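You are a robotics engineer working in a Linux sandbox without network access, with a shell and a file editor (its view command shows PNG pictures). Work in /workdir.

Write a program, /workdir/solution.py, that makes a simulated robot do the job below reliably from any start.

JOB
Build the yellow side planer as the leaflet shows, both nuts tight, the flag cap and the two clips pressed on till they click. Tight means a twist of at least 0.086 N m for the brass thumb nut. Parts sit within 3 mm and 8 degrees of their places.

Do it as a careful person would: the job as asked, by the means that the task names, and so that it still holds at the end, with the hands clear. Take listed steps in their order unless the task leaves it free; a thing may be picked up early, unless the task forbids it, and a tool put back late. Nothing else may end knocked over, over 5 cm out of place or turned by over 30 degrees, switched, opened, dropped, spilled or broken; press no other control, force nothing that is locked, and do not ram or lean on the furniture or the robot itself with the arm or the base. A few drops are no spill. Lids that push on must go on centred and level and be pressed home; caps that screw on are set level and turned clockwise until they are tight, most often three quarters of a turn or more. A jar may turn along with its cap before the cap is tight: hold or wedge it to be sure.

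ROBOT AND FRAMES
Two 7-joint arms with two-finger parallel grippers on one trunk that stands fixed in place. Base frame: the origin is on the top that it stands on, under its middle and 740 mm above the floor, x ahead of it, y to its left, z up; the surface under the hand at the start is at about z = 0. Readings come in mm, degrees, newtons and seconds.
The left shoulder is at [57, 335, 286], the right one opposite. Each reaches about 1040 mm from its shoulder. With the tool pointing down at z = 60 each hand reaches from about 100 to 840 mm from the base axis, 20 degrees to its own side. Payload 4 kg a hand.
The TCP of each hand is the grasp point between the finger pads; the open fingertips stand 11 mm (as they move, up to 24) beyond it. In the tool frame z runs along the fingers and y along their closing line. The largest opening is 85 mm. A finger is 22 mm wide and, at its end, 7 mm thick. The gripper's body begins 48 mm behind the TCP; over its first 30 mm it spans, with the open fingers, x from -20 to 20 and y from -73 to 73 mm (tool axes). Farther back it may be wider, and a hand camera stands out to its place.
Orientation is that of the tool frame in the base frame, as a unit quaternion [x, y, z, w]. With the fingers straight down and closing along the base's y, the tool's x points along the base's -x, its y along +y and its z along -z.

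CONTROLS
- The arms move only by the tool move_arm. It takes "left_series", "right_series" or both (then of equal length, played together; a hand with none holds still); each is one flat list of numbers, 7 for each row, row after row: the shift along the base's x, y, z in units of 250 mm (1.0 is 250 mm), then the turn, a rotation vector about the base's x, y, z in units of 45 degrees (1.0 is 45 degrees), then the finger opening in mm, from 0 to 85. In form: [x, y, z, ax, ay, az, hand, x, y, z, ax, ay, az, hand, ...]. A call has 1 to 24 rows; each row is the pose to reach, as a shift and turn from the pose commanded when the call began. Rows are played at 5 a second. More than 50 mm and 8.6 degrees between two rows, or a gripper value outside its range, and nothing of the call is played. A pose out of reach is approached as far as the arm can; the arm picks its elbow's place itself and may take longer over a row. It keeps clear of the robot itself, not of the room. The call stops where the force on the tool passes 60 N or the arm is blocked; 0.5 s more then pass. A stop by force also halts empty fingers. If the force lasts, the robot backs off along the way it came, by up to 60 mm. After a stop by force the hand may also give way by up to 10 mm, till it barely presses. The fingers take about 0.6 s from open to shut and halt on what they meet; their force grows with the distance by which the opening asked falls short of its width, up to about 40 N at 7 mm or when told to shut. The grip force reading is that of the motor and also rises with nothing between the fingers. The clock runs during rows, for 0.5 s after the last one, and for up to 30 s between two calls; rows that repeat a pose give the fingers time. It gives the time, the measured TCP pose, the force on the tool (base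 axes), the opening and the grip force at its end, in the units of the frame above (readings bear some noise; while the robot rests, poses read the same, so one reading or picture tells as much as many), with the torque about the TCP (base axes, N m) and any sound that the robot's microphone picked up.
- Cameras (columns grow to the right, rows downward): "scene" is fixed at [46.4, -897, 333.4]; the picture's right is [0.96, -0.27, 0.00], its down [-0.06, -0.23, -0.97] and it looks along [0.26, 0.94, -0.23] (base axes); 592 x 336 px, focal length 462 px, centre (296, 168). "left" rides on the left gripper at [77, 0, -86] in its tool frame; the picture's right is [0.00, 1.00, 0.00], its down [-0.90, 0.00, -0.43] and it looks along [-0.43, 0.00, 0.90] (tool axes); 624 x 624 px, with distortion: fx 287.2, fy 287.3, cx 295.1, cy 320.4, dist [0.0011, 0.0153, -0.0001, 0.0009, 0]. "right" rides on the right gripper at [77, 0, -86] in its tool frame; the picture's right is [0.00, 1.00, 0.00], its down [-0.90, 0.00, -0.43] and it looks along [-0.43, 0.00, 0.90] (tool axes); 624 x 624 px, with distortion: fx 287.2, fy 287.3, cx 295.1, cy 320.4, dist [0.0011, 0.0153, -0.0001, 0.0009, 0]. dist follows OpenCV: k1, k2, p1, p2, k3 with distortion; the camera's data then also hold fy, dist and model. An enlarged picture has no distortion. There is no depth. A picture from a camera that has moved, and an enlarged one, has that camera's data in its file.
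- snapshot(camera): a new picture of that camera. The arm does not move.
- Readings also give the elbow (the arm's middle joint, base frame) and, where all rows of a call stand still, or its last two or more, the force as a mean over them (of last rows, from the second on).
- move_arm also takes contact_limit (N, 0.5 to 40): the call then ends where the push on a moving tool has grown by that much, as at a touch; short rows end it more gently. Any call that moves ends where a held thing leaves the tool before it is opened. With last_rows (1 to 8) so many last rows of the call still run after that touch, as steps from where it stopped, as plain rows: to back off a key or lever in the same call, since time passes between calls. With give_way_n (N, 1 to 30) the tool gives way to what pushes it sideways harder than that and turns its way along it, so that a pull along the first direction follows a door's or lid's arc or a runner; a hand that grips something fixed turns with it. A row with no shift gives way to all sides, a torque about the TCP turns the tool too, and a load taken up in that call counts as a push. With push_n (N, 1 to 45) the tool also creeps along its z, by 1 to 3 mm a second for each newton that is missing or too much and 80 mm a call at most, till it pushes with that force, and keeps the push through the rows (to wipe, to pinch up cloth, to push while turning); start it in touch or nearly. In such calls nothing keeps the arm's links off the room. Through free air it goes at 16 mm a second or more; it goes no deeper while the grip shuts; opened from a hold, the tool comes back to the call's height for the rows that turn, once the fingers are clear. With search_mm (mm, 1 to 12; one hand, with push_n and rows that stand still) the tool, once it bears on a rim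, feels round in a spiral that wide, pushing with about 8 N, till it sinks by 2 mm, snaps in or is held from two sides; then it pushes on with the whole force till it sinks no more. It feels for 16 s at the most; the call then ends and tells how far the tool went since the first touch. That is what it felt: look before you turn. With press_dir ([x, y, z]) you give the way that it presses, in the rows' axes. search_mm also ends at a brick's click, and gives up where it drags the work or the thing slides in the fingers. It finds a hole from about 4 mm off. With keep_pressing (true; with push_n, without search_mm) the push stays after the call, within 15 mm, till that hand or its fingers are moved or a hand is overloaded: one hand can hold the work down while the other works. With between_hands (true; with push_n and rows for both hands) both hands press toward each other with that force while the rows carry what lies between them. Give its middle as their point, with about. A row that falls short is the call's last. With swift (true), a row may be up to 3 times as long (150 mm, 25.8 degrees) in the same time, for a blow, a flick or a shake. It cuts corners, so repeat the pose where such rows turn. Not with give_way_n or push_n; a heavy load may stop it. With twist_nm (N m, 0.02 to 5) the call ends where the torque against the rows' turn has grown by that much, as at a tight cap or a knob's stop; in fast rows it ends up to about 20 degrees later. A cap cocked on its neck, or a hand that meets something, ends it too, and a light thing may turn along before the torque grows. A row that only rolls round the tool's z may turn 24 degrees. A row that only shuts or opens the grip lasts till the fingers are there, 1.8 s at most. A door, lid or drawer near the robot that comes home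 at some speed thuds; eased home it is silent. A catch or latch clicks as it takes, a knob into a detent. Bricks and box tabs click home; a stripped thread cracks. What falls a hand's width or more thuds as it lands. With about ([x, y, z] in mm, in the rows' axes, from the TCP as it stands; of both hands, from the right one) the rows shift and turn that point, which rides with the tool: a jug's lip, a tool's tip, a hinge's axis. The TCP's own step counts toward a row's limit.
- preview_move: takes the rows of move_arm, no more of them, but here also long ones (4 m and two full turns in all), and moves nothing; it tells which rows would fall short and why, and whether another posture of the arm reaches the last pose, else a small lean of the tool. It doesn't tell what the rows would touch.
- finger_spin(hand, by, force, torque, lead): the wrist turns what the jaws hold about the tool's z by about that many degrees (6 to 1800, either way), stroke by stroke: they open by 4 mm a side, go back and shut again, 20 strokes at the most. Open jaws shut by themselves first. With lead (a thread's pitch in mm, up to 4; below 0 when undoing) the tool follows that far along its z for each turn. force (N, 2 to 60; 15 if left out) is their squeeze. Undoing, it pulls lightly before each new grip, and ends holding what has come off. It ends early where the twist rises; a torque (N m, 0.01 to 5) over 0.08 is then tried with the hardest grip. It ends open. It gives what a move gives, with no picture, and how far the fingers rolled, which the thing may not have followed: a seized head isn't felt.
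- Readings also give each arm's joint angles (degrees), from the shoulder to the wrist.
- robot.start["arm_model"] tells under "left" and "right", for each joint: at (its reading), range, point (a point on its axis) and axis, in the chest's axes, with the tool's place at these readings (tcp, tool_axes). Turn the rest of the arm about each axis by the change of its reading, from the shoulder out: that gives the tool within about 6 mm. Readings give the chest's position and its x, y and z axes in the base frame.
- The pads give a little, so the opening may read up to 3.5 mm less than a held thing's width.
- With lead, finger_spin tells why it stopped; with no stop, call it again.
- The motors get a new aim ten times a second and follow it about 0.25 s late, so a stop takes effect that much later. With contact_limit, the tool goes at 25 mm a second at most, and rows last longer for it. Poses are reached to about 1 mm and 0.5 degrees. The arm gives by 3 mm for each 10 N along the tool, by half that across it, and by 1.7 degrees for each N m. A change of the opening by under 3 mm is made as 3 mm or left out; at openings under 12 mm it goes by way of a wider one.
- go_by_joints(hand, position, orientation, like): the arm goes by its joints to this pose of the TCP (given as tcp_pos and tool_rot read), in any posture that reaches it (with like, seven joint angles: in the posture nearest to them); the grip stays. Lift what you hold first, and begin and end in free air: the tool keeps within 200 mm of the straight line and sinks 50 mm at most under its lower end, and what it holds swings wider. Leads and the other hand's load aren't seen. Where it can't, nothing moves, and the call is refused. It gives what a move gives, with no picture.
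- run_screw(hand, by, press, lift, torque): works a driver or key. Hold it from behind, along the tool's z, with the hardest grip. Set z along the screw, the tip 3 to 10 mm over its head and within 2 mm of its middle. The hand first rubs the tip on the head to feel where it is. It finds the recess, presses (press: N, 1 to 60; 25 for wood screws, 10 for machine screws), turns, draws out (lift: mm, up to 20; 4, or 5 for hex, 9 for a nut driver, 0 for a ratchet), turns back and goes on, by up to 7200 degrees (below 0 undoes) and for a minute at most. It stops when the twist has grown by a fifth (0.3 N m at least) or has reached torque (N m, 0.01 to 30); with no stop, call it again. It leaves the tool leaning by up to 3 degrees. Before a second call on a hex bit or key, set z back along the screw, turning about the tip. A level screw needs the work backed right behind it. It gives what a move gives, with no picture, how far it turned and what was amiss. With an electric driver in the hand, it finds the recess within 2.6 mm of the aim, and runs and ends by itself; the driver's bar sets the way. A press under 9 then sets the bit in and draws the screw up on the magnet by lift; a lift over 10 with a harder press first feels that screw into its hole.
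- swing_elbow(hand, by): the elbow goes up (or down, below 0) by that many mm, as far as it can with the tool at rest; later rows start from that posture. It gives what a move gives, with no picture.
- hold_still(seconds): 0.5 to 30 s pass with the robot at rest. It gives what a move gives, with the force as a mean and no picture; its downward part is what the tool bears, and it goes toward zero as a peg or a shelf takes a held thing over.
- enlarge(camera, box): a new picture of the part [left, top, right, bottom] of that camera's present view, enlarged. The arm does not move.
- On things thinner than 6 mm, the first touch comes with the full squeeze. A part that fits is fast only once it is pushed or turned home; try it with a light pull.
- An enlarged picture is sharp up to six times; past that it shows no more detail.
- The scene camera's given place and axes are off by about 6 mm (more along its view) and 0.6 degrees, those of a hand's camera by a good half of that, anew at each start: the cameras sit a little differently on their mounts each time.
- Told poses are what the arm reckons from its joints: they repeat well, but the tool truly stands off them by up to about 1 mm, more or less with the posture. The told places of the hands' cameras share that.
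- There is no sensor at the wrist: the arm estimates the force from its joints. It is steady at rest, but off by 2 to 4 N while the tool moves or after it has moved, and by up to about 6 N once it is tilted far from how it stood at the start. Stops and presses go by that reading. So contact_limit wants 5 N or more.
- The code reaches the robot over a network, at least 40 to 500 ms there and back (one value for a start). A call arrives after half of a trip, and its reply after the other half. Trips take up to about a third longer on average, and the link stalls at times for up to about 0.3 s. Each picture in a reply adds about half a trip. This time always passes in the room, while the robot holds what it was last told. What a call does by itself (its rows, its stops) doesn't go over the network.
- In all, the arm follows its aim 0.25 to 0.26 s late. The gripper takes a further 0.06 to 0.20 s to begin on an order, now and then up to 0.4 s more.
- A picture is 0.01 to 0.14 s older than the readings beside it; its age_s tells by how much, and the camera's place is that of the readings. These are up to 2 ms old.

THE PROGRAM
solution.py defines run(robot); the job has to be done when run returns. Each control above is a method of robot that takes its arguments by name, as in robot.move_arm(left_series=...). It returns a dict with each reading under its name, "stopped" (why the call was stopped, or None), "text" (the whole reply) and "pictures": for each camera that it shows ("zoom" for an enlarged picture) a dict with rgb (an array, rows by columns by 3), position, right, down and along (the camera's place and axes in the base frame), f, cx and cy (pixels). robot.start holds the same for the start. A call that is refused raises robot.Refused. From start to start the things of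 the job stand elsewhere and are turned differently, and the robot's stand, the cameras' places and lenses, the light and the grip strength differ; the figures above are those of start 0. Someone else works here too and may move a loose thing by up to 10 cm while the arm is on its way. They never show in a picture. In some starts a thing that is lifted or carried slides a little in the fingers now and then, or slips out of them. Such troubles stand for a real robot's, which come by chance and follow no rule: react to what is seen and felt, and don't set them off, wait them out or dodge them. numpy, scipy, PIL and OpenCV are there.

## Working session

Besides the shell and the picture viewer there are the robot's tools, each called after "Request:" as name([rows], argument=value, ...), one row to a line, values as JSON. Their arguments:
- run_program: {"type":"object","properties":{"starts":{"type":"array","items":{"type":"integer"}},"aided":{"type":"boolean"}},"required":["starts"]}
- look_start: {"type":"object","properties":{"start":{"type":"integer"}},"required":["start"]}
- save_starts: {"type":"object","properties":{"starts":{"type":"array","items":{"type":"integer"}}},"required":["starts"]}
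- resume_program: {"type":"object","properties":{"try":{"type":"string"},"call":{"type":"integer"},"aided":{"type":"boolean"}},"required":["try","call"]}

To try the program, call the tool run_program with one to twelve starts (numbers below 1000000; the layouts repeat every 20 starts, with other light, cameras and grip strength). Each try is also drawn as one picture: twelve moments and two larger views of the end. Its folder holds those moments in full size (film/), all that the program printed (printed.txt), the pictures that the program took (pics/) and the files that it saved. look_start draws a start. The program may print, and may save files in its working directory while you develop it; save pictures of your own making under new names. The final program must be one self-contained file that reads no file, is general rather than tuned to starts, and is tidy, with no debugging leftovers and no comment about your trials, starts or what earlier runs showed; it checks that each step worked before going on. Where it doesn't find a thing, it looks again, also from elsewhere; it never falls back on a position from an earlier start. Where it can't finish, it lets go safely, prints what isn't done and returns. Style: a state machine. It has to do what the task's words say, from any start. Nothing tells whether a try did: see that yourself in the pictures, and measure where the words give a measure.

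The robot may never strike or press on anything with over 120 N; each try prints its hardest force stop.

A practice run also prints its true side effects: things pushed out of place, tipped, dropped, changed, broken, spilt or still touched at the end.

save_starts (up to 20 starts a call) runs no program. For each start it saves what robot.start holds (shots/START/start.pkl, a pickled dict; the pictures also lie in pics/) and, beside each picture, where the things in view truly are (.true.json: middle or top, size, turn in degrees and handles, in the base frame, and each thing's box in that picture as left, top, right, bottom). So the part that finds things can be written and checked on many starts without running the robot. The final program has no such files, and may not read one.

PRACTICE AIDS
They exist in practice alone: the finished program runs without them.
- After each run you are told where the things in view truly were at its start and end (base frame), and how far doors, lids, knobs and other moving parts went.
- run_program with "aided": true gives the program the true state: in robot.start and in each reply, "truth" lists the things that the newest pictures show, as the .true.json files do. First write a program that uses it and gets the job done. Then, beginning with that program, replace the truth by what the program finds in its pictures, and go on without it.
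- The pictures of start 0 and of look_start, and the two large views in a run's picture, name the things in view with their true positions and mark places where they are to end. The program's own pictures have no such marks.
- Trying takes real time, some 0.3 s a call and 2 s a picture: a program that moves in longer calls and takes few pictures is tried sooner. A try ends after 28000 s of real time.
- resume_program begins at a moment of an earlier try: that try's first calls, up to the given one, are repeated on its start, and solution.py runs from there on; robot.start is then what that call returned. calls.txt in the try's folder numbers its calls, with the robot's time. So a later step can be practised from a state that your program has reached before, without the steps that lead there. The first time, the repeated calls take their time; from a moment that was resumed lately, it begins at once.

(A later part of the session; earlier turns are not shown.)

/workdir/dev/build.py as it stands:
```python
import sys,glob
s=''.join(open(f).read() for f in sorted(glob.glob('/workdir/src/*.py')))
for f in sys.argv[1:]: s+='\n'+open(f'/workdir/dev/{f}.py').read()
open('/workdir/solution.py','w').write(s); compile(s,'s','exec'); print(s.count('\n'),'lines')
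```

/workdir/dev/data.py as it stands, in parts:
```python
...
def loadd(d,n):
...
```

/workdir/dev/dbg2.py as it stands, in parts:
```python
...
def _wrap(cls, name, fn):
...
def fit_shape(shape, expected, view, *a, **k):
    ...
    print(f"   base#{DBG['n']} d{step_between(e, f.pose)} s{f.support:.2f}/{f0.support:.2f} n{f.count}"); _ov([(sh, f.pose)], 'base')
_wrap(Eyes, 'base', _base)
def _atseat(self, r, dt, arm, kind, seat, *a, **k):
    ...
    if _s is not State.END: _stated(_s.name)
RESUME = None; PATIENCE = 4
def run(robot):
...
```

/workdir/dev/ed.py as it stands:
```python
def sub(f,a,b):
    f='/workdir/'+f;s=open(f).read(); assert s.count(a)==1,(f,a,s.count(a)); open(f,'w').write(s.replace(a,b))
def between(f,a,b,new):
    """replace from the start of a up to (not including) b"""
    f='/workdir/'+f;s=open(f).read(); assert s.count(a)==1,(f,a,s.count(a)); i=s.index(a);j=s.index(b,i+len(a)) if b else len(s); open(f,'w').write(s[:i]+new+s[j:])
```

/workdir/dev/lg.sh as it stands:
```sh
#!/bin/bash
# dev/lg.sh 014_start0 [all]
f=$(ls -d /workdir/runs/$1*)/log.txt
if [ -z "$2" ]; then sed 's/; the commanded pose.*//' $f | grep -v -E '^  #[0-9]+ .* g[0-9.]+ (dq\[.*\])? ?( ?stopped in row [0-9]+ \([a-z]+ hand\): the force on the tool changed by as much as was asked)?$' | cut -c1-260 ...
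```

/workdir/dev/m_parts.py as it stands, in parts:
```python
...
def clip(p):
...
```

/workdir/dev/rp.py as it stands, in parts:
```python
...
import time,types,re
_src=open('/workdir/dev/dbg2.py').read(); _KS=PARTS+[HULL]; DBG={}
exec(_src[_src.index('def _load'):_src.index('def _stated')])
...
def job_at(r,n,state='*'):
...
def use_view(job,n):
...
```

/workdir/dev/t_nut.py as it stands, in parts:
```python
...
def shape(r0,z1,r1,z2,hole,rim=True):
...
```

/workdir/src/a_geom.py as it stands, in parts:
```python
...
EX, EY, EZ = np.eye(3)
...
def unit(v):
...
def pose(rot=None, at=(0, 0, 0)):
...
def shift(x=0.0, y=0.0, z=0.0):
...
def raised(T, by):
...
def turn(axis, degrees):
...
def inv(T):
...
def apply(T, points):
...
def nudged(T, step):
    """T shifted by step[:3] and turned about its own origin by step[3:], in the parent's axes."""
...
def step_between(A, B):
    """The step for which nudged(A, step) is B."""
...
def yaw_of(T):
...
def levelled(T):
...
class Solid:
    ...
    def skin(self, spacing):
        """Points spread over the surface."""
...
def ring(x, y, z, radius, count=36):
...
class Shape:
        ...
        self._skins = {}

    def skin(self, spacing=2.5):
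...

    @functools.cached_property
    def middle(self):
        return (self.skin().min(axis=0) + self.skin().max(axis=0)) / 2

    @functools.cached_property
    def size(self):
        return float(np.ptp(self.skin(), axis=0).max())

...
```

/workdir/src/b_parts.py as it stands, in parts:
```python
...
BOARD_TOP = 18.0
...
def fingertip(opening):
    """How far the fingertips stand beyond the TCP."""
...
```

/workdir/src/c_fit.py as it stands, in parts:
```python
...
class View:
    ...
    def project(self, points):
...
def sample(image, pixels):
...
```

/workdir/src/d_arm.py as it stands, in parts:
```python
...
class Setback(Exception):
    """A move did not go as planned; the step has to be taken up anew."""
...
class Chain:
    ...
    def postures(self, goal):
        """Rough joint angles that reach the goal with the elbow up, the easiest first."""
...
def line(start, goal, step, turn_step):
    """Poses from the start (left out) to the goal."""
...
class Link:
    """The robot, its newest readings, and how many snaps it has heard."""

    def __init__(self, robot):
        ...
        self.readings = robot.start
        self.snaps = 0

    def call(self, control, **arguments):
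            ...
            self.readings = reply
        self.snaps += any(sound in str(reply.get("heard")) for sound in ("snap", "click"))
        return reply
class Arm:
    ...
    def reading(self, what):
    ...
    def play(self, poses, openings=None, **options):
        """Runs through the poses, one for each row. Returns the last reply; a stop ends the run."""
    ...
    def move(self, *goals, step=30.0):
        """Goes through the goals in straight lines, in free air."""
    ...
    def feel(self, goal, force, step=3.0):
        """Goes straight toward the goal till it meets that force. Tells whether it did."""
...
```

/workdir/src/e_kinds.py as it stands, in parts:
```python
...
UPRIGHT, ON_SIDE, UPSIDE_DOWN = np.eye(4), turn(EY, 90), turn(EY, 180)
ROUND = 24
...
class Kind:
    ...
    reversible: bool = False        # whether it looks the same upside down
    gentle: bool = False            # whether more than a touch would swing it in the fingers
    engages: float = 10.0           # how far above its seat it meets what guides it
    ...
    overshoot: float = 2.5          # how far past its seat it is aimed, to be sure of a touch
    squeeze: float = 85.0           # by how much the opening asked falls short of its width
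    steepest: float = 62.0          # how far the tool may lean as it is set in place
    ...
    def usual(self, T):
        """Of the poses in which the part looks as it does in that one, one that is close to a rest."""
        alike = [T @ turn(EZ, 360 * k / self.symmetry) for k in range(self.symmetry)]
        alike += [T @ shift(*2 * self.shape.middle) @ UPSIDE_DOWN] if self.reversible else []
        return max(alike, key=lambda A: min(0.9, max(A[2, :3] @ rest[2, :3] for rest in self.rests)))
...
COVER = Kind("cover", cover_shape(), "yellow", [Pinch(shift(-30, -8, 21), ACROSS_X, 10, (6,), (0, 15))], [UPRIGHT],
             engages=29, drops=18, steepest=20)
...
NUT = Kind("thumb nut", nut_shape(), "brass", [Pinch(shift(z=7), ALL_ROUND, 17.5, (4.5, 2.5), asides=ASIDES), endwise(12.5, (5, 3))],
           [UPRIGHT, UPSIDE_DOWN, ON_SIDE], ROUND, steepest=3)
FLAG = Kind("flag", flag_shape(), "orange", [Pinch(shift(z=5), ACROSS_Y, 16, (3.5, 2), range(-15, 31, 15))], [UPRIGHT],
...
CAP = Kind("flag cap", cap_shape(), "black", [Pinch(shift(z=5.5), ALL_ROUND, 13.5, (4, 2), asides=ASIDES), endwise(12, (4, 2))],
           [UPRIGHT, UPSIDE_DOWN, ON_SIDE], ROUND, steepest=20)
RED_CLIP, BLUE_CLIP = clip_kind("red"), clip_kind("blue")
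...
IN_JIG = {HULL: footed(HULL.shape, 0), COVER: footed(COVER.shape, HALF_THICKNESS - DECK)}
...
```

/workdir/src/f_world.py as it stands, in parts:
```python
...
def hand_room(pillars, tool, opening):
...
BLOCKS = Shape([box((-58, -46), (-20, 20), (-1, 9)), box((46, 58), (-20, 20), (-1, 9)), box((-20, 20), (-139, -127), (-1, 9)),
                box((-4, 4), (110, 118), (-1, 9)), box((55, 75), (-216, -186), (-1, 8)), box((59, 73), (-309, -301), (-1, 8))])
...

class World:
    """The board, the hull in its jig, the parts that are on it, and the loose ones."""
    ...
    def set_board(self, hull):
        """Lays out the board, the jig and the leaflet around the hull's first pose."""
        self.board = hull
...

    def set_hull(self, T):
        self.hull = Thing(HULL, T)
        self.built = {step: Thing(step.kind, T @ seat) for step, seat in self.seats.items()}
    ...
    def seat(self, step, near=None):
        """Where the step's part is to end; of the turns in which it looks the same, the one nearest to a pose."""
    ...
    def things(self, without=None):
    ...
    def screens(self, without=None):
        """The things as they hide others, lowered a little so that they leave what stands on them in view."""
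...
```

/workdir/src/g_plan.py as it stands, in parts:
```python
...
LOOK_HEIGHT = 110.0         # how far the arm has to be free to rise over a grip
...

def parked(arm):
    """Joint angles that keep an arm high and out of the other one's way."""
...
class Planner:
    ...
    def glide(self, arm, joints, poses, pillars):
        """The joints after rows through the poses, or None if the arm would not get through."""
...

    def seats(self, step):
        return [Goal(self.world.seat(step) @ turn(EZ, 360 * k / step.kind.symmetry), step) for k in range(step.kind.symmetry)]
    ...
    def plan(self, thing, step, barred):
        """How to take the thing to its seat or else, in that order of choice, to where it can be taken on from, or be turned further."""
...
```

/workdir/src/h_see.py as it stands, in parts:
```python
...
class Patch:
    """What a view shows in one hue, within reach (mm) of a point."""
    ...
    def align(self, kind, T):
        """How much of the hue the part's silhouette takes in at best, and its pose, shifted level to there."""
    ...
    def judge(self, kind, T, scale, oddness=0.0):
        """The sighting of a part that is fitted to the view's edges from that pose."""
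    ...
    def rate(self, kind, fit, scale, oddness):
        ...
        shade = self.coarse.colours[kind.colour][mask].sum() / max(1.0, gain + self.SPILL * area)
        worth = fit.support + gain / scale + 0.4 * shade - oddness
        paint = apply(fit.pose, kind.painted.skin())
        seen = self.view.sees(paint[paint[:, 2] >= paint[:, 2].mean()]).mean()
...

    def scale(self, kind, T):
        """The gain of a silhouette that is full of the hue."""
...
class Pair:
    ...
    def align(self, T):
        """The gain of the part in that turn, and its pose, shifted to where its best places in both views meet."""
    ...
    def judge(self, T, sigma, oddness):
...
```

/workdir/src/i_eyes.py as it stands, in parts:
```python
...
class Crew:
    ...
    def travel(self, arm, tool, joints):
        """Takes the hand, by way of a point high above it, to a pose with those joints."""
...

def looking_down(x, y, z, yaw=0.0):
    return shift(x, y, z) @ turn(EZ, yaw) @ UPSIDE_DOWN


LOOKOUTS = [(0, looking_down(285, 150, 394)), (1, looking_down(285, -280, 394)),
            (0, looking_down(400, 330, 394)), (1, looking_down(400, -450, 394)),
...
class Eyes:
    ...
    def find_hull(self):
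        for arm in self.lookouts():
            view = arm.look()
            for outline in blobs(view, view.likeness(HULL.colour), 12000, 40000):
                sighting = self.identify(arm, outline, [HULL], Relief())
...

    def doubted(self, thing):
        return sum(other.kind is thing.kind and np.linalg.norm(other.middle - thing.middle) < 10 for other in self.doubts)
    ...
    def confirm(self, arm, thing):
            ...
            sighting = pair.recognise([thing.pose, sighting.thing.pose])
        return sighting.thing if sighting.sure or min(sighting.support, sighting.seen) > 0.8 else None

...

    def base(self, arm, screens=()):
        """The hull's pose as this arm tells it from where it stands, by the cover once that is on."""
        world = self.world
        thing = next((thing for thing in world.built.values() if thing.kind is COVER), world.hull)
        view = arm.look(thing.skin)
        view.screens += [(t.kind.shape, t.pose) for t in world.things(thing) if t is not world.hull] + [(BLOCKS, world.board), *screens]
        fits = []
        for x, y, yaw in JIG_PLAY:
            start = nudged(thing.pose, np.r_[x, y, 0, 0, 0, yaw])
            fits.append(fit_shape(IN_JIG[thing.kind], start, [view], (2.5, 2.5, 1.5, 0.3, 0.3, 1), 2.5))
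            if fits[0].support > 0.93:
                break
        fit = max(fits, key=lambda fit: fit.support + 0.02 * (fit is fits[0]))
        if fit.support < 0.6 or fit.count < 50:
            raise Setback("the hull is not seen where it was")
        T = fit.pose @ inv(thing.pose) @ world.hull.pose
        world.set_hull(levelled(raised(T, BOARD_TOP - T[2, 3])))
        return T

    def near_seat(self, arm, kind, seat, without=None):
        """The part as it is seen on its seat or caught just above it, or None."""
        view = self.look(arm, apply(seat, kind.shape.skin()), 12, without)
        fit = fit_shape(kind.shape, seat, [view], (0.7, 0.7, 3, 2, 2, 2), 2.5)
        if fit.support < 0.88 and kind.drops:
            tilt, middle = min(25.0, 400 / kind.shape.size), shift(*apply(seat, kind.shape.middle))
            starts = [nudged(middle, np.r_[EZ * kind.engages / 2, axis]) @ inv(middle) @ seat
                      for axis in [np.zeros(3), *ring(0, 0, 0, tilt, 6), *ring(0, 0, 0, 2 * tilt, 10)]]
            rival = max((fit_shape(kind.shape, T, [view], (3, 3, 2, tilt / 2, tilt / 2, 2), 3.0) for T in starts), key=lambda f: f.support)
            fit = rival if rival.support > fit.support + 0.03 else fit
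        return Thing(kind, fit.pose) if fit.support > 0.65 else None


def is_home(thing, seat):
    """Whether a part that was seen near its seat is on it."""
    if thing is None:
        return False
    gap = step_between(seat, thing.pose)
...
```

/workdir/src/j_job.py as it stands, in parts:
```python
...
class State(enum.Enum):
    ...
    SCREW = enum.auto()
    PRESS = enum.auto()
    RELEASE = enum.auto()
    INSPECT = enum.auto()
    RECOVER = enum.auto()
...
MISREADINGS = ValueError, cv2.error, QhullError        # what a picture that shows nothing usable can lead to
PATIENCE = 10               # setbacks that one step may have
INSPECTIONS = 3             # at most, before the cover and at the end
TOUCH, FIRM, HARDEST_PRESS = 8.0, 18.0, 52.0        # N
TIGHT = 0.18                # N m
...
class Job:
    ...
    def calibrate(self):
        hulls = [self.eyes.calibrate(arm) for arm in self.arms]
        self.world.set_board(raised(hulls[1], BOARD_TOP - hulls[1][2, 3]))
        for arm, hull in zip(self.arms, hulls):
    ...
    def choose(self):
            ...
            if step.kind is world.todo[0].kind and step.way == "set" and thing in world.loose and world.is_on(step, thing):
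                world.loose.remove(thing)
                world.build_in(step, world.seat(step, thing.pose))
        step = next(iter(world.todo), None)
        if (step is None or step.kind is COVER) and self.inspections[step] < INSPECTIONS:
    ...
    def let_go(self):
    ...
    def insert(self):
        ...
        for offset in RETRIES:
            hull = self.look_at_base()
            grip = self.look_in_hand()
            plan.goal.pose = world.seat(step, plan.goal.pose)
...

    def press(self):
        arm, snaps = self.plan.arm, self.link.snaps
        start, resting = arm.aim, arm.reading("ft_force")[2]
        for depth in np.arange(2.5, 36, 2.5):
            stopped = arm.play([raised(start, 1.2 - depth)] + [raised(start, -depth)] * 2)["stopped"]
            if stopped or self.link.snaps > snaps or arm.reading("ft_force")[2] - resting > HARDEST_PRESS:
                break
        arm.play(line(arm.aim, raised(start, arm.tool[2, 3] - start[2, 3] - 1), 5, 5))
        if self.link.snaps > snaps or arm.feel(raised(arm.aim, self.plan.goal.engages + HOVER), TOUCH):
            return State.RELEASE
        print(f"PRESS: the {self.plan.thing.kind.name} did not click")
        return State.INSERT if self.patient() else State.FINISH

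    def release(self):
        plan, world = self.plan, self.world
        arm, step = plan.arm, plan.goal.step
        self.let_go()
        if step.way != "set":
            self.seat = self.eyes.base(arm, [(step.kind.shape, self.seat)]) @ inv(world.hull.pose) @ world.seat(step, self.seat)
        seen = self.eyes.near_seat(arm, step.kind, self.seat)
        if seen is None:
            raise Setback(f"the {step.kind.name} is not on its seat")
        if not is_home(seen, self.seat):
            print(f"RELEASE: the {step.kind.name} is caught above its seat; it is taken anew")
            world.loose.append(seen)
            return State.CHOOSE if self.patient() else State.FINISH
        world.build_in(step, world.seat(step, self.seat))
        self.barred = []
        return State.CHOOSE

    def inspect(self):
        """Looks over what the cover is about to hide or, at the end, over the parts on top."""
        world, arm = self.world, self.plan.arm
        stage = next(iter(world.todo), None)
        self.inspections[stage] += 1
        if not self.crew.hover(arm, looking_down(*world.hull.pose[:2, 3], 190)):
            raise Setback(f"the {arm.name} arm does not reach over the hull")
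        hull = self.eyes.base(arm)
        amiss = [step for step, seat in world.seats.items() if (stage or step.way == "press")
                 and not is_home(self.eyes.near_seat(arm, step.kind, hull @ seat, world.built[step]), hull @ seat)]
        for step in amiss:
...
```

```bash
cd /workdir && cp -r src /tmp/src_028 && python3 - <<'E'
import sys; sys.path.insert(0,'dev')
from ed import *
# kinds
sub('src/e_kinds.py','''    gentle: bool = False  ''','''    bored: bool = False             # whether a dark hole in its underside tells its ends apart
    gentle: bool = False  ''')
sub('src/e_kinds.py','squeeze: float = 85.0 ','squeeze: float = 18.0 ')
sub('src/e_kinds.py','''        alike = [T @ turn(EZ, 360 * k / self.symmetry) for k in range(self.symmetry)]
''','''        if self.symmetry == ROUND and abs(T[2, 2]) < 0.9:
            return T @ turn(EZ, np.degrees(np.arctan2(-T[2, 1], -T[2, 0])))
        alike = [T @ turn(EZ, 360 * k / self.symmetry) for k in range(self.symmetry)]
''')
sub('src/e_kinds.py','ROUND, steepest=3)','ROUND, bored=True, steepest=3)')
sub('src/e_kinds.py','ROUND, steepest=20)','ROUND, bored=True, steepest=20)')
# seeing
sub('src/h_see.py','''        worth = fit.support + gain / scale + 0.4 * shade - oddness
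''','''        worth = fit.support + gain / scale + 0.4 * shade - oddness - 0.25 * self.wrong_end(kind, fit.pose)
''')
sub('src/h_see.py','''    def scale(self, kind, T):''','''    def wrong_end(self, kind, T):
        """From 0 to 1: how clearly the picture shows a bore in the closed end, or none in the open one."""
        facing = unit(self.view.eye - T[:3, 3]) @ T[:3, 2]
        if not kind.bored or abs(facing) < 0.4:
            return 0.0
        rings = [apply(T, ring(0, 0, kind.shape.top if facing > 0 else 0, radius)) for radius in (1.2, 4.7)]
        middle, around = sample(self.view.tones, self.view.project(rings)[0])[..., 0].mean(axis=1)
        dark = float(np.clip((around - middle - 0.25) / 0.35, 0, 1))
        return dark if facing > 0 else 1 - dark

    def scale(self, kind, T):''')
sub('src/a_geom.py','''    @functools.cached_property
    def size(self):''','''    @functools.cached_property
    def top(self):
        return float(self.skin()[:, 2].max())

    @functools.cached_property
    def size(self):''')
sub('src/i_eyes.py','sighting.sure or min(sighting.support, sighting.seen) > 0.8 else','sighting.sure or (sighting.support > 0.8 and sighting.seen > 0.4) else')
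between('src/i_eyes.py','    def base(self, arm, screens=()):','    def near_seat','''    def base(self, arm, screens=()):
        """The hull's pose as this arm tells it from where it stands. The world follows it."""
        hull = self.locate(arm, screens)
        self.world.set_hull(on_board(hull))
        return hull

    def locate(self, arm, screens=()):
        """Measures the hull's pose, by the cover once that is on. Where it is not in its place, it is looked for around that."""
        world = self.world
        thing = next((thing for thing in world.built.values() if thing.kind is COVER), world.hull)

        def look(points):
            view = arm.look(points)
            view.screens += [(t.kind.shape, t.pose) for t in world.things(thing) if t is not world.hull] + list(screens)
            return view

        def fit_near(T):
            view, fits = look(apply(T, thing.kind.shape.skin())), []
            view.screens.append((BLOCKS, world.board if T is thing.pose else raised(T, BOARD_TOP - T[2, 3])))
            for x, y, yaw in JIG_PLAY:
                fits.append(fit_shape(IN_JIG[thing.kind], nudged(T, np.r_[x, y, 0, 0, 0, yaw]), [view], (2.5, 2.5, 1.5, 0.3, 0.3, 1), 2.5))
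                if fits[0].support > 0.93:
                    break
            return max(fits, key=lambda fit: fit.support + 0.02 * (fit is fits[0]))

        fit = fit_near(thing.pose)
        if fit.support < 0.78:
            patch = Patch(look(None), [thing.kind], thing.middle, reach=120)
            ways = [patch.align(thing.kind, thing.pose @ turn(EZ, yaw)) for yaw in range(-20, 21, 2)]
            guess = patch.judge(thing.kind, max(ways, key=lambda way: way[0])[1], 1.0).thing.pose
            fit = max(fit, fit_near(guess), key=lambda fit: fit.support)
        if fit.support < 0.6 or fit.count < 50:
            raise Setback("the hull is not seen where it was")
        return fit.pose @ inv(thing.pose) @ world.hull.pose

''')
sub('src/i_eyes.py','''            view = arm.look()
            view.screens += [(self.trunk''','''            if not count:
                self.check_board(arm)
            view = arm.look()
            view.screens += [(self.trunk''')
sub('src/i_eyes.py','''    def doubted(self, thing):''','''    def check_board(self, arm):
        with contextlib.suppress(Setback):
            hull = on_board(self.locate(arm))
            if not self.world.in_jig(hull):
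                self.world.set_board(hull)

    def doubted(self, thing):''')
sub('src/f_world.py','''    def set_hull(self, T):
        self.hull''','''    def in_jig(self, hull):
        gap = step_between(self.board, hull)
        return np.hypot(*gap[:2]) < 5 and abs(gap[5]) < 2.5

    def set_hull(self, T):
        """The board has moved along with a hull that is farther off than its jig allows."""
        if not self.in_jig(T):
            self.set_board(T)
        self.hull''')
sub('src/f_world.py',"Lays out the board, the jig and the leaflet around the hull's first pose.","Lays out the board, the jig and the leaflet around the hull.")
sub('src/f_world.py','''class World:''','''def on_board(hull):
    return levelled(raised(hull, BOARD_TOP - hull[2, 3]))


class World:''')
sub('src/j_job.py','set_board(raised(hulls[1], BOARD_TOP - hulls[1][2, 3]))','set_board(on_board(hulls[1]))')
# pressing
sub('src/j_job.py','''    PRESS = enum.auto()
''','''    PRESS = enum.auto()
    PUSH = enum.auto()
''')
sub('src/j_job.py','PATIENCE = 10 ','PATIENCE = 15 ')
between('src/j_job.py','    def press(self):','    def release(self):','''    def press(self):
        """Presses the held part home. Where it slides in the fingers before it clicks, it is left on its peg."""
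        arm = self.plan.arm
        left = (arm.tool @ self.held)[2, 3] - self.seat[2, 3]
        if self.bear_down(max(left, 1.2) + 1.5):
            return State.RELEASE
        on_peg = arm.aim
        if arm.feel(raised(on_peg, 5), TOUCH):
            return State.RELEASE
        arm.feel(on_peg, TOUCH)
        return State.PUSH

    def push(self):
        """Presses the part home from above, with the shut fingers."""
        arm, step = self.plan.arm, self.plan.goal.step
        self.let_go()
        tool, joints = self.planner.pushing(arm, step.kind, self.seat)
        self.crew.travel(arm, tool, joints)
        arm.opening = 0.0
        arm.move(raised(tool, LOOK_FROM), raised(tool, LOOK_FROM))
        self.find_seat()
        tool = shift(*self.seat[:2, 3] - tool[:2, 3]) @ tool
        arm.move(raised(tool, 12), step=15)
        if not arm.feel(raised(tool, -3), TOUCH) or not self.bear_down(step.leeway):
            arm.move(raised(arm.aim, LOOK_FROM), step=15)
            raise Setback(f"the {step.kind.name} did not click")
        arm.move(raised(arm.aim, 4))
        return State.RELEASE

    def bear_down(self, depth):
        """Presses ever harder, till the part clicks or the hand has sunk by the depth, and eases off. Tells whether it clicked."""
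        arm = self.plan.arm
        start, resting = arm.aim, arm.reading("ft_force")[2]
        for by in np.arange(2.5, 36, 2.5):
            if self.link.snapped or start[2, 3] - arm.tool[2, 3] > depth or arm.reading("ft_force")[2] - resting > HARDEST_PRESS:
                break
            if arm.play([raised(start, 1.2 - by)] + [raised(start, -by)] * 2)["stopped"]:
                break
        arm.play(line(arm.aim, raised(start, arm.tool[2, 3] - start[2, 3] - 1), 5, 5))
        return self.link.snapped

    def find_seat(self):
        """Measures anew where the seat is, with the part on it."""
        step = self.plan.goal.step
        hull = self.eyes.base(self.plan.arm, [(step.kind.shape, self.seat)])
        self.seat = hull @ inv(self.world.hull.pose) @ self.world.seat(step, self.seat)

''')
sub('src/j_job.py','''            self.seat = self.eyes.base(arm, [(step.kind.shape, self.seat)]) @ inv(world.hull.pose) @ world.seat(step, self.seat)
''','''            self.find_seat()
''')
sub('src/j_job.py','''        world.loose.remove(thing)
        self.held = shift''','''        world.loose.remove(thing)
        self.link.snapped = False
        self.held = shift''')
sub('src/j_job.py','''            hull = self.look_at_base()
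''','''            self.link.snapped = False
            hull = self.look_at_base()
''')
sub('src/d_arm.py','and how many snaps it has heard.','and whether it has lately heard a part snap home.')
sub('src/d_arm.py','self.snaps = 0','self.snapped = False')
sub('src/d_arm.py','self.snaps += any(','self.snapped |= any(')
sub('src/g_plan.py','''    def seats(self, step):''','''    def pushing(self, arm, kind, seat):
        """An upright pose in which the shut fingers touch the top of a seated part, and the joints for it."""
        pillars, yaw = self.world.pillars(), yaw_of(arm.aim @ UPSIDE_DOWN)
        for by in (0, 30, -30, 60, -60, 90, -90, 135, -135, 180):
            tool = looking_down(*apply(seat, (0, 0, kind.shape.top + fingertip(0))), yaw + by)
            for joints in self.postures(arm, tool, pillars) if hand_room(pillars, tool, 0) >= 0 else ():
                if self.glide(arm, joints, line(tool, raised(tool, LOOK_HEIGHT), 25, 5), pillars) is not None:
                    return tool, joints
        raise Setback(f"the {arm.name} arm does not reach over the {kind.name}")

    def seats(self, step):''')
sub('src/i_eyes.py','''def looking_down(x, y, z, yaw=0.0):
    return shift(x, y, z) @ turn(EZ, yaw) @ UPSIDE_DOWN


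''','')
sub('src/g_plan.py','''def parked(arm):''','''def looking_down(x, y, z, yaw=0.0):
    return shift(x, y, z) @ turn(EZ, yaw) @ UPSIDE_DOWN


def parked(arm):''')
sub('dev/dbg2.py','RESUME = None; PATIENCE = 4','RESUME = None; PATIENCE = 10')
sub('dev/dbg2.py',"_wrap(Eyes, 'base', _base)","_wrap(Eyes, 'locate', _base)")
E
sed -n 626,634p runs/028_start89/log.txt | cut -c1-420; sed -n 1,60p src/a_geom.py
```

```text
   feel#468 hit d[-0.2  0.2 12.8  0.1 -0.1  0.2] F[-3.9 -1.9 -0.1]
   inhand#469 d[-0.1  0.   0.1 -0.1 -0.1  0. ] s0.96 n152 w15.2 0.1s
  #470 t1337 move_a5 l {'contact_limit': 18.0} p[362.4  80.  133.1] F[-4.  -2.5  0.7] M[0.21, -0.56, -0.27] w15.2 g45.0  stopped in row 5 (left hand): the force on the tool changed by as much as was asked; the commanded pose now lies on the row's line, as far along as the tool got
   feel#470 hit d[ 0.1  0.2 12.7 -0.1 -0.   0.1] F[-4.  -2.5  0.7]
   inhand#471 d[-0.1  0.   0.  -0.  -0.2  0. ] s0.96 n154 w15.2 0.1s
  #472 t1342 move_a1 l {'push_n': 12, 'search_mm': 4, 'press_dir': [0, 0, -1]} p[364.4  79.3 123.9] F[-4.3 -1.9 -0.3] M[0.12, -0.52, -0.09] w15.2 g44.9  the left tool went since the first touch: [2.0, -0.5, -9.1] | heard: snap | stopped in row 1 (left hand): it sank and bears again, or is held from two sides; the commanded pose is now the measured one
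   inhand#473 d[-0.  -0.  -0.   0.   0.2 -0. ] s0.96 n152 w15.2 0.1s
   lower#473 ok h1.2 e0
[PRESS #473 t1342]
import collections
import contextlib
import enum
import functools
import heapq
import itertools
from dataclasses import dataclass

import cv2
import numpy as np
from scipy.spatial import ConvexHull, QhullError
from scipy.spatial.distance import cdist
from scipy.spatial.transform import Rotation

EX, EY, EZ = np.eye(3)


# ---------------------------------------------------------------- poses (4 x 4, mm and degrees)

def unit(v):
    v = np.asarray(v, float)
    return v / np.maximum(np.linalg.norm(v, axis=-1, keepdims=True), 1e-12)


def pose(rot=None, at=(0, 0, 0)):
    T = np.eye(4)
    if rot is not None:
        T[:3, :3] = rot
    T[:3, 3] = at
    return T


def shift(x=0.0, y=0.0, z=0.0):
    return pose(at=(x, y, z))


def raised(T, by):
    return shift(z=by) @ T


def rotation(vector):
    return cv2.Rodrigues(np.radians(np.asarray(vector, float)))[0]


def rotation_vector(rot):
    skew = np.array([rot[2, 1] - rot[1, 2], rot[0, 2] - rot[2, 0], rot[1, 0] - rot[0, 1]]) / 2
    cosine = (rot[0, 0] + rot[1, 1] + rot[2, 2] - 1) / 2
    if cosine < -0.9:
        return np.degrees(Rotation.from_matrix(rot[:3, :3]).as_rotvec())
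    return np.degrees(skew / np.sinc(np.arctan2(np.sqrt(skew @ skew), cosine) / np.pi))


def turn(axis, degrees):
    return pose(rotation(unit(axis) * degrees))


def inv(T):
    return pose(T[:3, :3].T, -T[:3, :3].T @ T[:3, 3])
```

```bash
cd /workdir && python3 - <<'E'
import sys; sys.path.insert(0,'dev')
from ed import *
sub('src/j_job.py','if arm.feel(raised(on_peg, 5), TOUCH):','if arm.feel(raised(on_peg, 7.5), PULL):        # it is fast, though nothing was heard')
sub('src/j_job.py','TOUCH, FIRM, HARDEST_PRESS = 8.0, 18.0, 52.0        # N','TOUCH, PULL, FIRM, HARDEST_PRESS = 8.0, 12.0, 18.0, 52.0        # N')
sub('src/j_job.py','arm.feel(raised(tool, -3), TOUCH)','arm.feel(raised(tool, -6), TOUCH)')
E
cat > dev/exp14.py <<'E'
_run13 = run
RESUMES = {1062: '028_start99/s0371_PRESS', 1206: '028_start83/s0433_PRESS', 1169: '028_start96/s0428_RECOVER'}
def run(robot):
    global RESUME
    t = robot.start['time']
    if t > 1: RESUME = '/workdir/runs/' + RESUMES[min(RESUMES, key=lambda k: abs(k - t))] + '.pk'
    _run13(robot)
E
cat > dev/t_loc.py <<'E'
from rp import *
np.set_printoptions(precision=2,suppress=True)
r='028_start96'; job=job_at(r,428,'SURVEY'); print(job.world.board[:3,3])
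ns=sorted(int(f[-7:-3]) for f in glob.glob(job.dir+'/v04[2-4]*.pk'))
for n in ns:
    v=loadd(job.dir,n)
    if v.f<300:
        job=job_at(r,428,'SURVEY'); arm,v=use_view(job,n); t0=time.time()
        try: T=job.eyes.locate(arm); print(n,v.eye,T[:3,3],yaw_of(T),job.world.in_jig(on_board(T)),'%.1fs'%(time.time()-t0))
        except Setback as e: print(n,v.eye,e)
E
python3 dev/t_loc.py; ls runs/028_start96/s042*; python3 dev/t_pair2.py | grep found; python3 dev/t_conf.py 'nut|cap' 028 2>&1 | tail -30
```

```text
[ 279.59 -140.67   18.  ]
432 [206.77 153.78 486.62] [ 293.78 -139.13   18.2 ] 1.336431698100368 False 0.7s
436 [ 210.22 -279.83  477.13] [ 294.38 -138.96   17.57] 1.3662849694134371 False 0.7s
441 [320.94 333.54 486.15] [ 293.09 -137.69   18.  ] 0.9065224840050974 False 0.4s
444 [ 324.9  -449.4   477.88] [ 294.62 -138.34   17.88] 1.4199227639453451 False 0.5s
runs/028_start96/s0420_APPROACH.pk
runs/028_start96/s0420_CHOOSE.pk
runs/028_start96/s0424_GRASP.pk
runs/028_start96/s0428_RECOVER.pk
runs/028_start96/s0428_SURVEY.pk
365 367 found [385.43 -67.16  25.63] err4 s0.74 w1.62 6.1s 
373 375 found [385.29 -67.16  25.69] err2 s0.77 w1.76 6.3s 
380 382 found [383.4  -67.38  25.98] err4 s0.75 w1.61 6.2s 
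387 389 found [385.07 -67.28  26.35] err4 s0.77 w1.66 6.5s 
028_start82 
028_start83 
028_start86 
028_start89 
028_start91 
028_start92 
028_start94 
028_start95 
028_start96 
028_start97 
028_start98 
028_start99 
```

```bash
cd /workdir && python3 dev/build.py debug dbg2 exp14 && cat dev/t_conf.py | head -20
```

```text
2592 lines
from rp import *
from truth import truth
np.set_printoptions(precision=1,suppress=True)
pat=sys.argv[1]
for d in sorted(sum([glob.glob(f'/workdir/runs/{a}*') for a in sys.argv[2:]],[])):
  r=d.split('/')[-1]; out=[]
  tr=[x for x in map(thing_of,[t for t in truth(int(r.split('start')[1])%20) if 'yaw' in t]) if x]
  if not os.path.exists(d+'/start0.pk'): continue
  for l in loglines(r):
    m=re.match(r'   confirm#(\d+) '+pat,l)
    if not m: continue
    n=int(m[1]); job=job_at(r,n-1,'APPROACH'); th=job.plan.thing; arm,v=use_view(job,n)
    v=job.eyes.look(arm,without=th)
    s=Patch(v,[th.kind],apply(th.pose,th.kind.painted.middle),10).recognise(Relief(job.world,without=th),[th])
    t=min((t for t in tr if t.kind is th.kind),key=lambda t:np.linalg.norm(t.middle-s.thing.middle))
    out.append(f"#{n} {th.kind.name[:5]} {(s.thing.middle-t.middle)[:2]} s{s.support:.2f}")
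  print(r,' '.join(out))
```

Request:
resume_program(try="028_start99", call=371)

```text
start 99: the program ran to its end; ended at 1253 s after 107 calls; force stops 0; side effects: none; picture: runs/029_start99/film.png
truly, at the start (base frame, mm): ballast slug middle [265.0, 272.0, 27.0], turned 165.0 degrees; ballast slug middle [385.0, 152.0, 27.0], turned -79.0 degrees; ballast slug middle [212.0, 236.0, 27.0], turned -95.0 degrees; ballast slug middle [150.0, 172.0, 9.0], turned 117.0 degrees; short foam float middle [342.0, 294.0, 27.0], turned -128.0 degrees; long foam float middle [335.0, 180.0, 27.0], turned -90.0 degrees; planer cover middle [455.0, 205.0, 33.0], turned -90.0 degrees; tow arm middle [456.0, -219.0, 48.0], turned 156.0 degrees; tail bracket middle [467.0, -351.0, 34.0], turned 54.0 degrees; strike flag middle [376.0, -294.0, 31.0], turned -180.0 degrees; red release clip middle [218.0, -307.0, 25.0], turned -29.0 degrees; blue release clip middle [223.0, -386.0, 25.0], turned 46.0 degrees; brass thumb nut middle [398.0, 35.0, 25.0], turned -92.0 degrees; brass thumb nut middle [184.0, -133.0, 7.0], turned 137.0 degrees; planer leaflet middle [628.0, -52.0, 133.0], turned -89.0 degrees; planer hull middle [330.0, -40.0, 39.0], turned -90.0 degrees
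truly, at the end (base frame, mm): ballast slug middle [298.0, -78.0, 31.0], turned 164.0 degrees; ballast slug middle [297.0, -128.0, 31.0], turned -88.0 degrees; ballast slug middle [299.0, -28.0, 31.0], turned -95.0 degrees; ballast slug middle [299.0, 22.0, 31.0], turned 121.0 degrees; short foam float middle [344.0, 26.0, 31.0], turned -91.0 degrees; long foam float middle [342.0, -77.0, 31.0], turned -91.0 degrees; planer cover middle [330.0, -39.0, 47.0], turned -91.0 degrees; tow arm middle [344.0, 9.0, 74.0], turned -92.0 degrees; tail bracket middle [341.0, -130.0, 60.0], turned -92.0 degrees; strike flag middle [391.0, -79.0, 48.0], turned -92.0 degrees; red release clip middle [344.0, 29.0, 116.0], turned -91.0 degrees; blue release clip middle [342.0, -111.0, 88.0], turned -91.0 degrees; brass thumb nut middle [341.0, -148.0, 57.0], turned -116.0 degrees; brass thumb nut middle [343.0, -10.0, 57.0], turned 57.0 degrees
The planer is built.
calls 478 pics 24 real 369s cpu 8s
```

```bash
cd /workdir && dev/lg.sh 029_start99 all | sed 's/ M\[[^]]*\]//; s/  */ /g' | head -48 | cut -c1-170
```

```text
[PRESS #371 t1062]
 #372 t1064 move_a3 l p[337.8 -60. 84.2] F[0.2 2. 4.8] w13.5 g33.5 
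 #373 t1065 move_a3 l p[337.9 -60. 84.1] F[-1.1 3.6 11. ] w13.5 g33.9 
 #374 t1066 move_a3 l p[337.9 -60. 84.1] F[-1.9 4.4 15.4] w13.5 g33.8 
 #375 t1068 move_a3 l p[337.9 -60.1 83.9] F[-3.3 5.8 21.1] w13.5 g34.5 
 #376 t1069 move_a3 l p[337.9 -60.1 82.9] F[-4. 6.5 23.8] w13.5 g34.1 
 #377 t1071 move_a3 l p[337.9 -60.5 81.3] F[-3.6 5.3 24.6] w13.2 g33.8 
 #378 t1072 move_a3 l p[338. -60.8 79.3] F[-2.8 4.9 24.5] w13.2 g33.9 
 #379 t1073 move_a3 l p[337.9 -60.3 79.6] F[ 1.5 -0.2 2.7] w13.2 g34.3 
 #380 t1075 move_a3 l {'contact_limit': 12.0} p[337.4 -59.7 85.3] F[ 1. -0.9 -0.7] w13.2 g33.9 
 feel#380 free d[-0.5 0. -0.5 -0. -0. 0. ] F[ 1. -0.9 -0.7]
 #381 t1076 move_a3 l {'contact_limit': 8.0} p[337.8 -59.8 79.5] F[0.3 0.4 2.1] w13.2 g33.7 
 feel#381 free d[-0.1 -0.1 1.2 -0.1 -0.1 0.2] F[0.3 0.4 2.1]
[PUSH #381 t1076]
 #382 t1078 move_a1 l p[337.8 -59.8 78.1] F[0.7 0.3 0. ] w21.5 g0.1 
 #383 t1079 move_a3 l p[337.9 -59.8 123.7] F[0.3 1.4 0.1] w21.5 g0.1 
 #384 t1081 move_a3 l p[338.1 -59.5 215.8] F[ 1.4 -0.1 -0.3] w21.5 g0.0 
 #385 t1084 go_by_ l p[338.4 -59.9 215.5] F[0.2 1.5 0.6] w21.5 g0.0 dq[ 0.7 0.1 1. -0.3 -0.5 0.3 0.6] 
 #386 t1086 move_a4 l p[338.2 -59.5 145.4] F[0.4 1.3 0.1] w0.0 g26.9 
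 base#387 d[-0.7 0.7 -0.5 -0. 0. 0.2] s0.99/0.99 n268
 #388 t1088 move_a3 l p[337.4 -59.3 102.5] F[-0.6 0.7 0.5] w0.0 g26.7 
 #389 t1091 move_a6 l {'contact_limit': 8.0} p[337.7 -59.6 91. ] F[0.1 1.1 1.8] w0.0 g23.7 stopped in row 6 (left hand): the force on the tool changed by as much as was a
 feel#389 hit d[ 0.3 -0.7 6.4 0.1 0.1 -0.2] F[0.1 1.1 1.8]
 #390 t1092 move_a3 l p[337.8 -59.6 90.8] F[-0.8 1.8 7. ] w0.0 g23.6 
 #391 t1094 move_a3 l p[337.8 -59.6 90.7] F[-1.1 2. 10.4] w0.0 g24.2 
 #392 t1095 move_a3 l p[337.7 -59.7 90.5] F[-1.9 2.9 14.3] w0.0 g23.7 
 #393 t1096 move_a3 l p[337.8 -59.6 90.4] F[-3.1 4.6 20. ] w0.0 g24.2 
 #394 t1098 move_a3 l p[337.9 -59.7 90.2] F[-3.6 5.4 23.6] w0.0 g23.7 
 #395 t1099 move_a3 l p[337.9 -59.7 89.4] F[-3.9 7. 26.9] w0.0 g23.9 heard: snap
 #396 t1101 move_a3 l p[337.5 -59.4 89.8] F[-0.3 1.2 5.2] w0.0 g24.2 
 #397 t1102 move_a1 l p[336.7 -59. 92. ] F[-0.1 1.7 1.5] w0.0 g27.4 
[RELEASE #397 t1102]
 #398 t1103 move_a1 l p[336.7 -59. 92.1] F[-0.4 1.7 1.3] w22.0 g0.1 
 #399 t1104 move_a3 l p[337.1 -59.1 137.5] F[0.5 0.4 1.2] w22.0 g0.1 
 base#400 d[-0.1 -0.1 -0.9 -0. 0. -0. ] s0.99/0.99 n254
 seat#401 flag cap d[ 0.1 0.4 1.5 0.9 0.1 -0. ] s0.94/0.94 n118
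[CHOOSE #401 t1104]
== red clip[ 218.8 -306.8 26. ] up[-1. 0. -0.] l c1.4 lean 9/10 w15/27 g0.2 VIA [445.7 202.8 25.9] up[-1. 0. 0.] 1s
[APPROACH #401 t1104]
 #402 t1108 move_a2 l p[337.4 -58.9 216.5] F[0.3 0.9 0.9] w22.0 g0.0 
 #403 t1110 go_by_ l p[ 221.5 -299.5 216.4] F[1.1 1.3 0.1] w22.0 g0.2 dq[-0.4 0.1 -0.8 -0.5 0.6 0.5 -0.3] 
 #404 t1112 move_a5 l p[ 222.2 -299. 104. ] F[0.2 1.9 0.6] w26.8 g0.0 
 confirm#405 red clip[ 218.9 -306.6 25.9] up[-1. 0. -0.] s0.93 f0.96 v1.00 w2.34 d[ 0.1 0.2 -0. 0.1 0. -0.1]
[GRASP #405 t1112]
 #406 t1114 move_a1 l p[ 222.5 -299.3 94.4] F[-0.1 1.8 1.2] w26.8 g0.1 
 #407 t1117 move_a9 l {'contact_limit': 10.0} p[ 222.3 -299. 49.5] F[1.1 1.3 1. ] w26.8 g0.1 
 feel#407 free d[ 0.3 0.1 0.2 -0.2 0.2 0.2] F[1.1 1.3 1. ]
 #408 t1118 move_a1 l p[ 222.3 -299. 49.5] F[1. 1.2 1.3] w15.5 g34.5 
```

Request:
resume_program(try="028_start96", call=428)

```text
start 96: the program ran to its end; ended at 1397 s after 93 calls; force stops 0; side effects: none; picture: runs/030_start96/film.png
truly, at the start (base frame, mm): ballast slug middle [168.0, 35.0, 27.0], turned 159.0 degrees; ballast slug middle [334.0, 193.0, 27.0], turned -134.0 degrees; ballast slug middle [116.0, 182.0, 9.0], turned 83.0 degrees; ballast slug middle [111.0, 60.0, 9.0], turned 175.0 degrees; short foam float middle [137.0, 126.0, 18.0], turned 175.0 degrees; long foam float middle [249.0, 178.0, 27.0], turned 124.0 degrees; planer cover middle [405.0, 105.0, 33.0], turned -90.0 degrees; tow arm middle [434.0, -148.0, 48.0], turned 25.0 degrees; tail bracket middle [305.0, -518.0, 34.0], turned -17.0 degrees; strike flag middle [327.0, -394.0, 31.0], turned -180.0 degrees; red release clip middle [148.0, -240.0, 7.0], turned 15.0 degrees; blue release clip middle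 [233.0, -517.0, 25.0], turned -123.0 degrees; brass thumb nut middle [393.0, -85.0, 25.0], turned 159.0 degrees; flag cap middle [213.0, -199.0, 24.0], turned -47.0 degrees; planer leaflet middle [577.0, -128.0, 133.0], turned -89.0 degrees; blue fishing t-shirt middle [355.0, -659.0, 35.0], its own corners (two of the hem, then the upper outer ends) [[360.0, -578.0, 2.0], [378.0, -654.0, 1.0], [257.0, -675.0, 1.0], [428.0, -598.0, 3.0]], the middle of its top edge [303.0, -751.0, 2.0], 17% lying open
truly, at the end (base frame, mm): ballast slug middle [266.0, -229.0, 31.0], turned -138.0 degrees; long foam float middle [309.0, -175.0, 31.0], turned 91.0 degrees; planer cover middle [296.0, -138.0, 47.0], turned -89.0 degrees; tow arm middle [307.0, -90.0, 74.0], turned -87.0 degrees; tail bracket middle [311.0, -228.0, 60.0], turned -89.0 degrees; strike flag middle [358.0, -176.0, 48.0], turned -90.0 degrees; red release clip middle [306.0, -70.0, 116.0], turned -88.0 degrees; blue release clip middle [310.0, -210.0, 88.0], turned -89.0 degrees; brass thumb nut middle [308.0, -108.0, 57.0], turned 145.0 degrees; brass thumb nut middle [311.0, -246.0, 57.0], turned 9.0 degrees; flag cap middle [304.0, -158.0, 60.0], turned -39.0 degrees
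The planer is built.
calls 521 pics 31 real 319s cpu 13s
```

```bash
cd /workdir && grep -n "^== \|confirm#\|^[A-Z_]*: \|surveyed\|single\|id#.*slug" runs/028_start82/log.txt | cut -c1-175 | head -64
```

```text
23:   id#22 slug[136.2 206.2   9. ] up[ 0. -0.  1.] s0.66 f0.76 v1.00 w1.40 2.1s
24:   id#23 slug[118.7 209.5   9. ] up[ 0. -0.  1.] s0.74 f0.71 v1.00 w1.46 1.5s
25:   id#24 slug[122.2 242.7   9. ] up[ 0. -0.  1.] s0.65 f0.70 v1.00 w1.21 UNSURE 2.2s
26:   id#25 slug[317.2 235.5  27. ] up[-0. -0.  1.] s0.77 f0.66 v1.00 w1.83 1.1s
39:   id#40 slug[136.8 207.4   9. ] up[-0. -0.  1.] s0.60 f0.48 v0.73 w1.48 1.8s
48:   id#53 slug[118.6 210.2   9. ] up[ 0. -0.  1.] s0.62 f0.71 v1.00 w1.26 3.2s
49:   id#54 slug[122.1 243.4   9. ] up[0. 0. 1.] s0.61 f0.57 v1.00 w1.10 UNSURE 3.8s
52:   id#58 slug[125.1 213.8   7.4] up[-1. -0.  0.] s0.20 f0.62 v1.00 w0.71 UNSURE 3.7s
56:   id#63 slug[119.9 208.8   7.4] up[-1. -0.  0.] s0.38 f0.68 v1.00 w1.31 UNSURE 2.5s
57:   id#64 slug[119.7 210.5   9. ] up[-0.  0.  1.] s0.64 f0.67 v1.00 w1.50 2.4s
58:   id#65 slug[123.3 243.7   9. ] up[ 0. -0.  1.] s0.69 f0.55 v1.00 w1.66 1.9s
62:   surveyed; missing {} clutter 1
64:== slug[317.2 235.5  27. ] up[-0. -0.  1.] l c0.2 lean 0/0 w15/27 g0.0   14s
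69:   confirm#73 slug[316.8 236.2  27. ] up[-0. -0.  1.] s0.72 f0.64 v1.00 w1.58 d[-0.4  0.7  0.  -0.   0.   0.4]
92:== slug[136.8 207.4   9. ] up[-0. -0.  1.] r c1.2 lean 10/10 w15/27 g0.0   13s
98:   confirm#92 slug[136.7 206.4   9. ] up[-0.  0.  1.] s0.65 f0.49 v1.00 w1.15 UNSURE d[-0.1 -1.  -0.   0.1 -0.  -1.5]
99:APPROACH: the slug is not where it was seen
108:   id#100 slug[136.2 206.1   9. ] up[ 0. -0.  1.] s0.66 f0.77 v1.00 w1.86 1.7s
117:   id#111 slug[131.5 204.7  10.8] up[-0.1  0.3  0.9] s0.63 f0.89 v0.46 w1.73 UNSURE 2.0s
123:   id#119 slug[ 287.4 -208.2   38.1] up[-0.9  0.4  0. ] s0.37 f0.07 v0.78 w0.30 UNSURE 2.6s
128:   id#126 slug[134.  206.6  23.4] up[0.5 0.1 0.8] s0.46 f0.79 v1.00 w1.19 UNSURE 2.0s
131:   id#130 slug[132.7 218.3   9. ] up[-0. -0.  1.] s0.36 f0.53 v0.96 w1.13 UNSURE 2.6s
135:   id#135 slug[133.  209.2  19.4] up[ 0.3 -0.4  0.8] s0.35 f0.80 v1.00 w1.26 UNSURE 1.9s
139:   surveyed; missing {} clutter 1
141:== slug[136.2 206.1   9. ] up[ 0. -0.  1.] r c1.3 lean 20/20 w15/27 g0.0   12s
147:   single slug[136.4 206.4   9. ] up[0. 0. 1.] s0.70 f0.33 v1.00 w0.91 UNSURE -> pair 1.2s
148:   confirm#145 slug[134.9 206.8   6.9] up[ 0.1 -0.   1. ] s0.70 f0.33 v0.97 w1.24 UNSURE d[-0.4  0.6 -2.  -0.8 -6.  -0. ]
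149:APPROACH: the slug is not where it was seen
157:   id#152 slug[136.2 206.3   9. ] up[ 0. -0.  1.] s0.67 f0.78 v1.00 w1.78 1.7s
165:   id#162 slug[136.7 207.4   9. ] up[-0.  0.  1.] s0.66 f0.47 v0.65 w1.54 1.7s
175:   id#176 slug[133.  207.   21.1] up[0.6 0.  0.8] s0.47 f0.81 v1.00 w1.24 UNSURE 1.9s
178:   id#180 slug[132.8 218.    9. ] up[-0. -0.  1.] s0.35 f0.53 v0.97 w1.11 UNSURE 2.5s
182:   id#185 slug[133.2 209.2  18.5] up[-0.6  0.2  0.8] s0.37 f0.77 v1.00 w1.22 UNSURE 2.2s
186:   surveyed; missing {} clutter 1
188:== slug[136.2 206.3   9. ] up[ 0. -0.  1.] r c1.2 lean 10/10 w15/27 g0.0   13s
194:   single slug[136.  206.2   9. ] up[ 0. -0.  1.] s0.60 f0.52 v1.00 w1.05 UNSURE -> pair 1.2s
195:   confirm#195 slug[135.1 206.7   7.2] up[ 0. -0.  1.] s0.63 f0.52 v1.00 w1.30 d[-0.8  0.3 -1.7 -0.4 -1.7 -0.1]
197:== slug[123.3 243.7   9. ] up[ 0. -0.  1.] r c1.6 lean 20/20 w15/23 g0.0   14s
202:   confirm#199 slug[121.9 242.7   9. ] up[ 0. -0.  1.] s0.69 f0.55 v1.00 w1.38 d[-1.4 -1.  -0.  -0.  -0.1 -0. ]
225:== slug[135.1 206.7   7.2] up[ 0. -0.  1.] r c1.4 lean 8/10 w15/27 g0.6   4s
232:   single slug[135.3 206.5   7.2] up[ 0. -0.  1.] s0.67 f0.49 v1.00 w1.16 UNSURE -> pair 1.1s
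233:   confirm#220 slug[135.  206.6   7.2] up[ 0. -0.  1.] s0.61 f0.50 v1.00 w1.20 UNSURE d[-0.1 -0.1 -0.  -0.  -0.1  0. ]
234:APPROACH: the slug is not where it was seen
241:   id#226 slug[136.1 206.1   9. ] up[ 0. -0.  1.] s0.69 f0.76 v1.00 w1.87 2.0s
249:   id#236 slug[135.6 206.7   9. ] up[-0. -0.  1.] s0.64 f0.51 v0.74 w1.52 1.7s
258:   id#249 slug[132.3 208.1  17. ] up[ 0.1 -0.   1. ] s0.49 f0.78 v1.00 w1.31 UNSURE 2.1s
261:   id#253 slug[138.5 203.1   9. ] up[ 0. -0.  1.] s0.69 f0.44 v1.00 w1.45 2.5s
265:   id#258 slug[132.5 208.9  18.6] up[-0.6  0.1  0.8] s0.33 f0.78 v1.00 w1.20 UNSURE 2.4s
269:   surveyed; missing {} clutter 1
271:== slug[136.1 206.1   9. ] up[ 0. -0.  1.] r c1.2 lean 10/10 w15/27 g0.0   4s
277:   single slug[136.1 206.    9. ] up[ 0. -0.  1.] s0.61 f0.49 v1.00 w1.09 UNSURE -> pair 1.3s
278:   confirm#268 slug[135.7 206.1   8.8] up[0. 0. 1.] s0.57 f0.50 v1.00 w1.31 d[-0.4  0.1 -0.2  0.1 -0.1  0.9]
301:== slug[119.7 210.5   9. ] up[-0.  0.  1.] r c0.6 lean 10/10 w15/27 g0.0   1s
306:   confirm#286 slug[118.4 209.4   9. ] up[0. 0. 1.] s0.72 f0.58 v1.00 w1.49 d[-1.3 -1.1  0.   0.  -0.1  0.8]
329:== long foam [287.  148.4  27.1] up[0. 0. 1.] l c1.0 lean 0/0 w49/61 g0.0   1s
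335:   confirm#305 long foam [287.2 148.8  26.6] up[ 0. -0.  1.] s0.98 f0.91 v1.00 w2.31 d[ 0.2  0.4 -0.5 -0.1  0.  -0.1]
358:== short foam[130.3 122.7   9.1] up[-0. -0.  1.] r c0.8 lean 0/0 w49/61 g0.4   1s
364:   confirm#324 short foam[128.8 123.    9. ] up[-0. -0.  1.] s0.97 f0.79 v1.00 w2.14 d[-1.4  0.2 -0.1  0.  -0.2  0.1]
400:== cover[405.4 155.   33.3] up[0. 0. 1.] l c0.5 lean 0/0 w10/22 g0.0   0s
406:   confirm#354 cover[405.9 156.3  32.5] up[-0. -0.  1.] s0.97 f0.99 v0.82 w2.06 d[ 0.5  1.2 -0.8 -0.2  0.1 -0.1]
431:== tow arm[ 448.  -280.2   47.3] up[ 0. -0.  1.] r c0.0 lean 0/0 w12/24 g0.0   0s
437:   confirm#375 tow arm[ 447.3 -279.3   47.1] up[0. 0. 1.] s0.94 f0.85 v1.00 w2.19 d[-0.6  1.  -0.2  0.1 -0.1 -0.1]
460:== tail brack[ 452.1 -396.7   32.9] up[ 0. -0.  1.] r c0.3 lean 0/0 w12/30 g0.0   0s
465:   confirm#393 tail brack[ 451.5 -396.1   32.6] up[ 0. -0.  1.] s0.93 f0.92 v1.00 w2.24 d[-0.6  0.6 -0.2 -0.  -0.1 -0.1]
```

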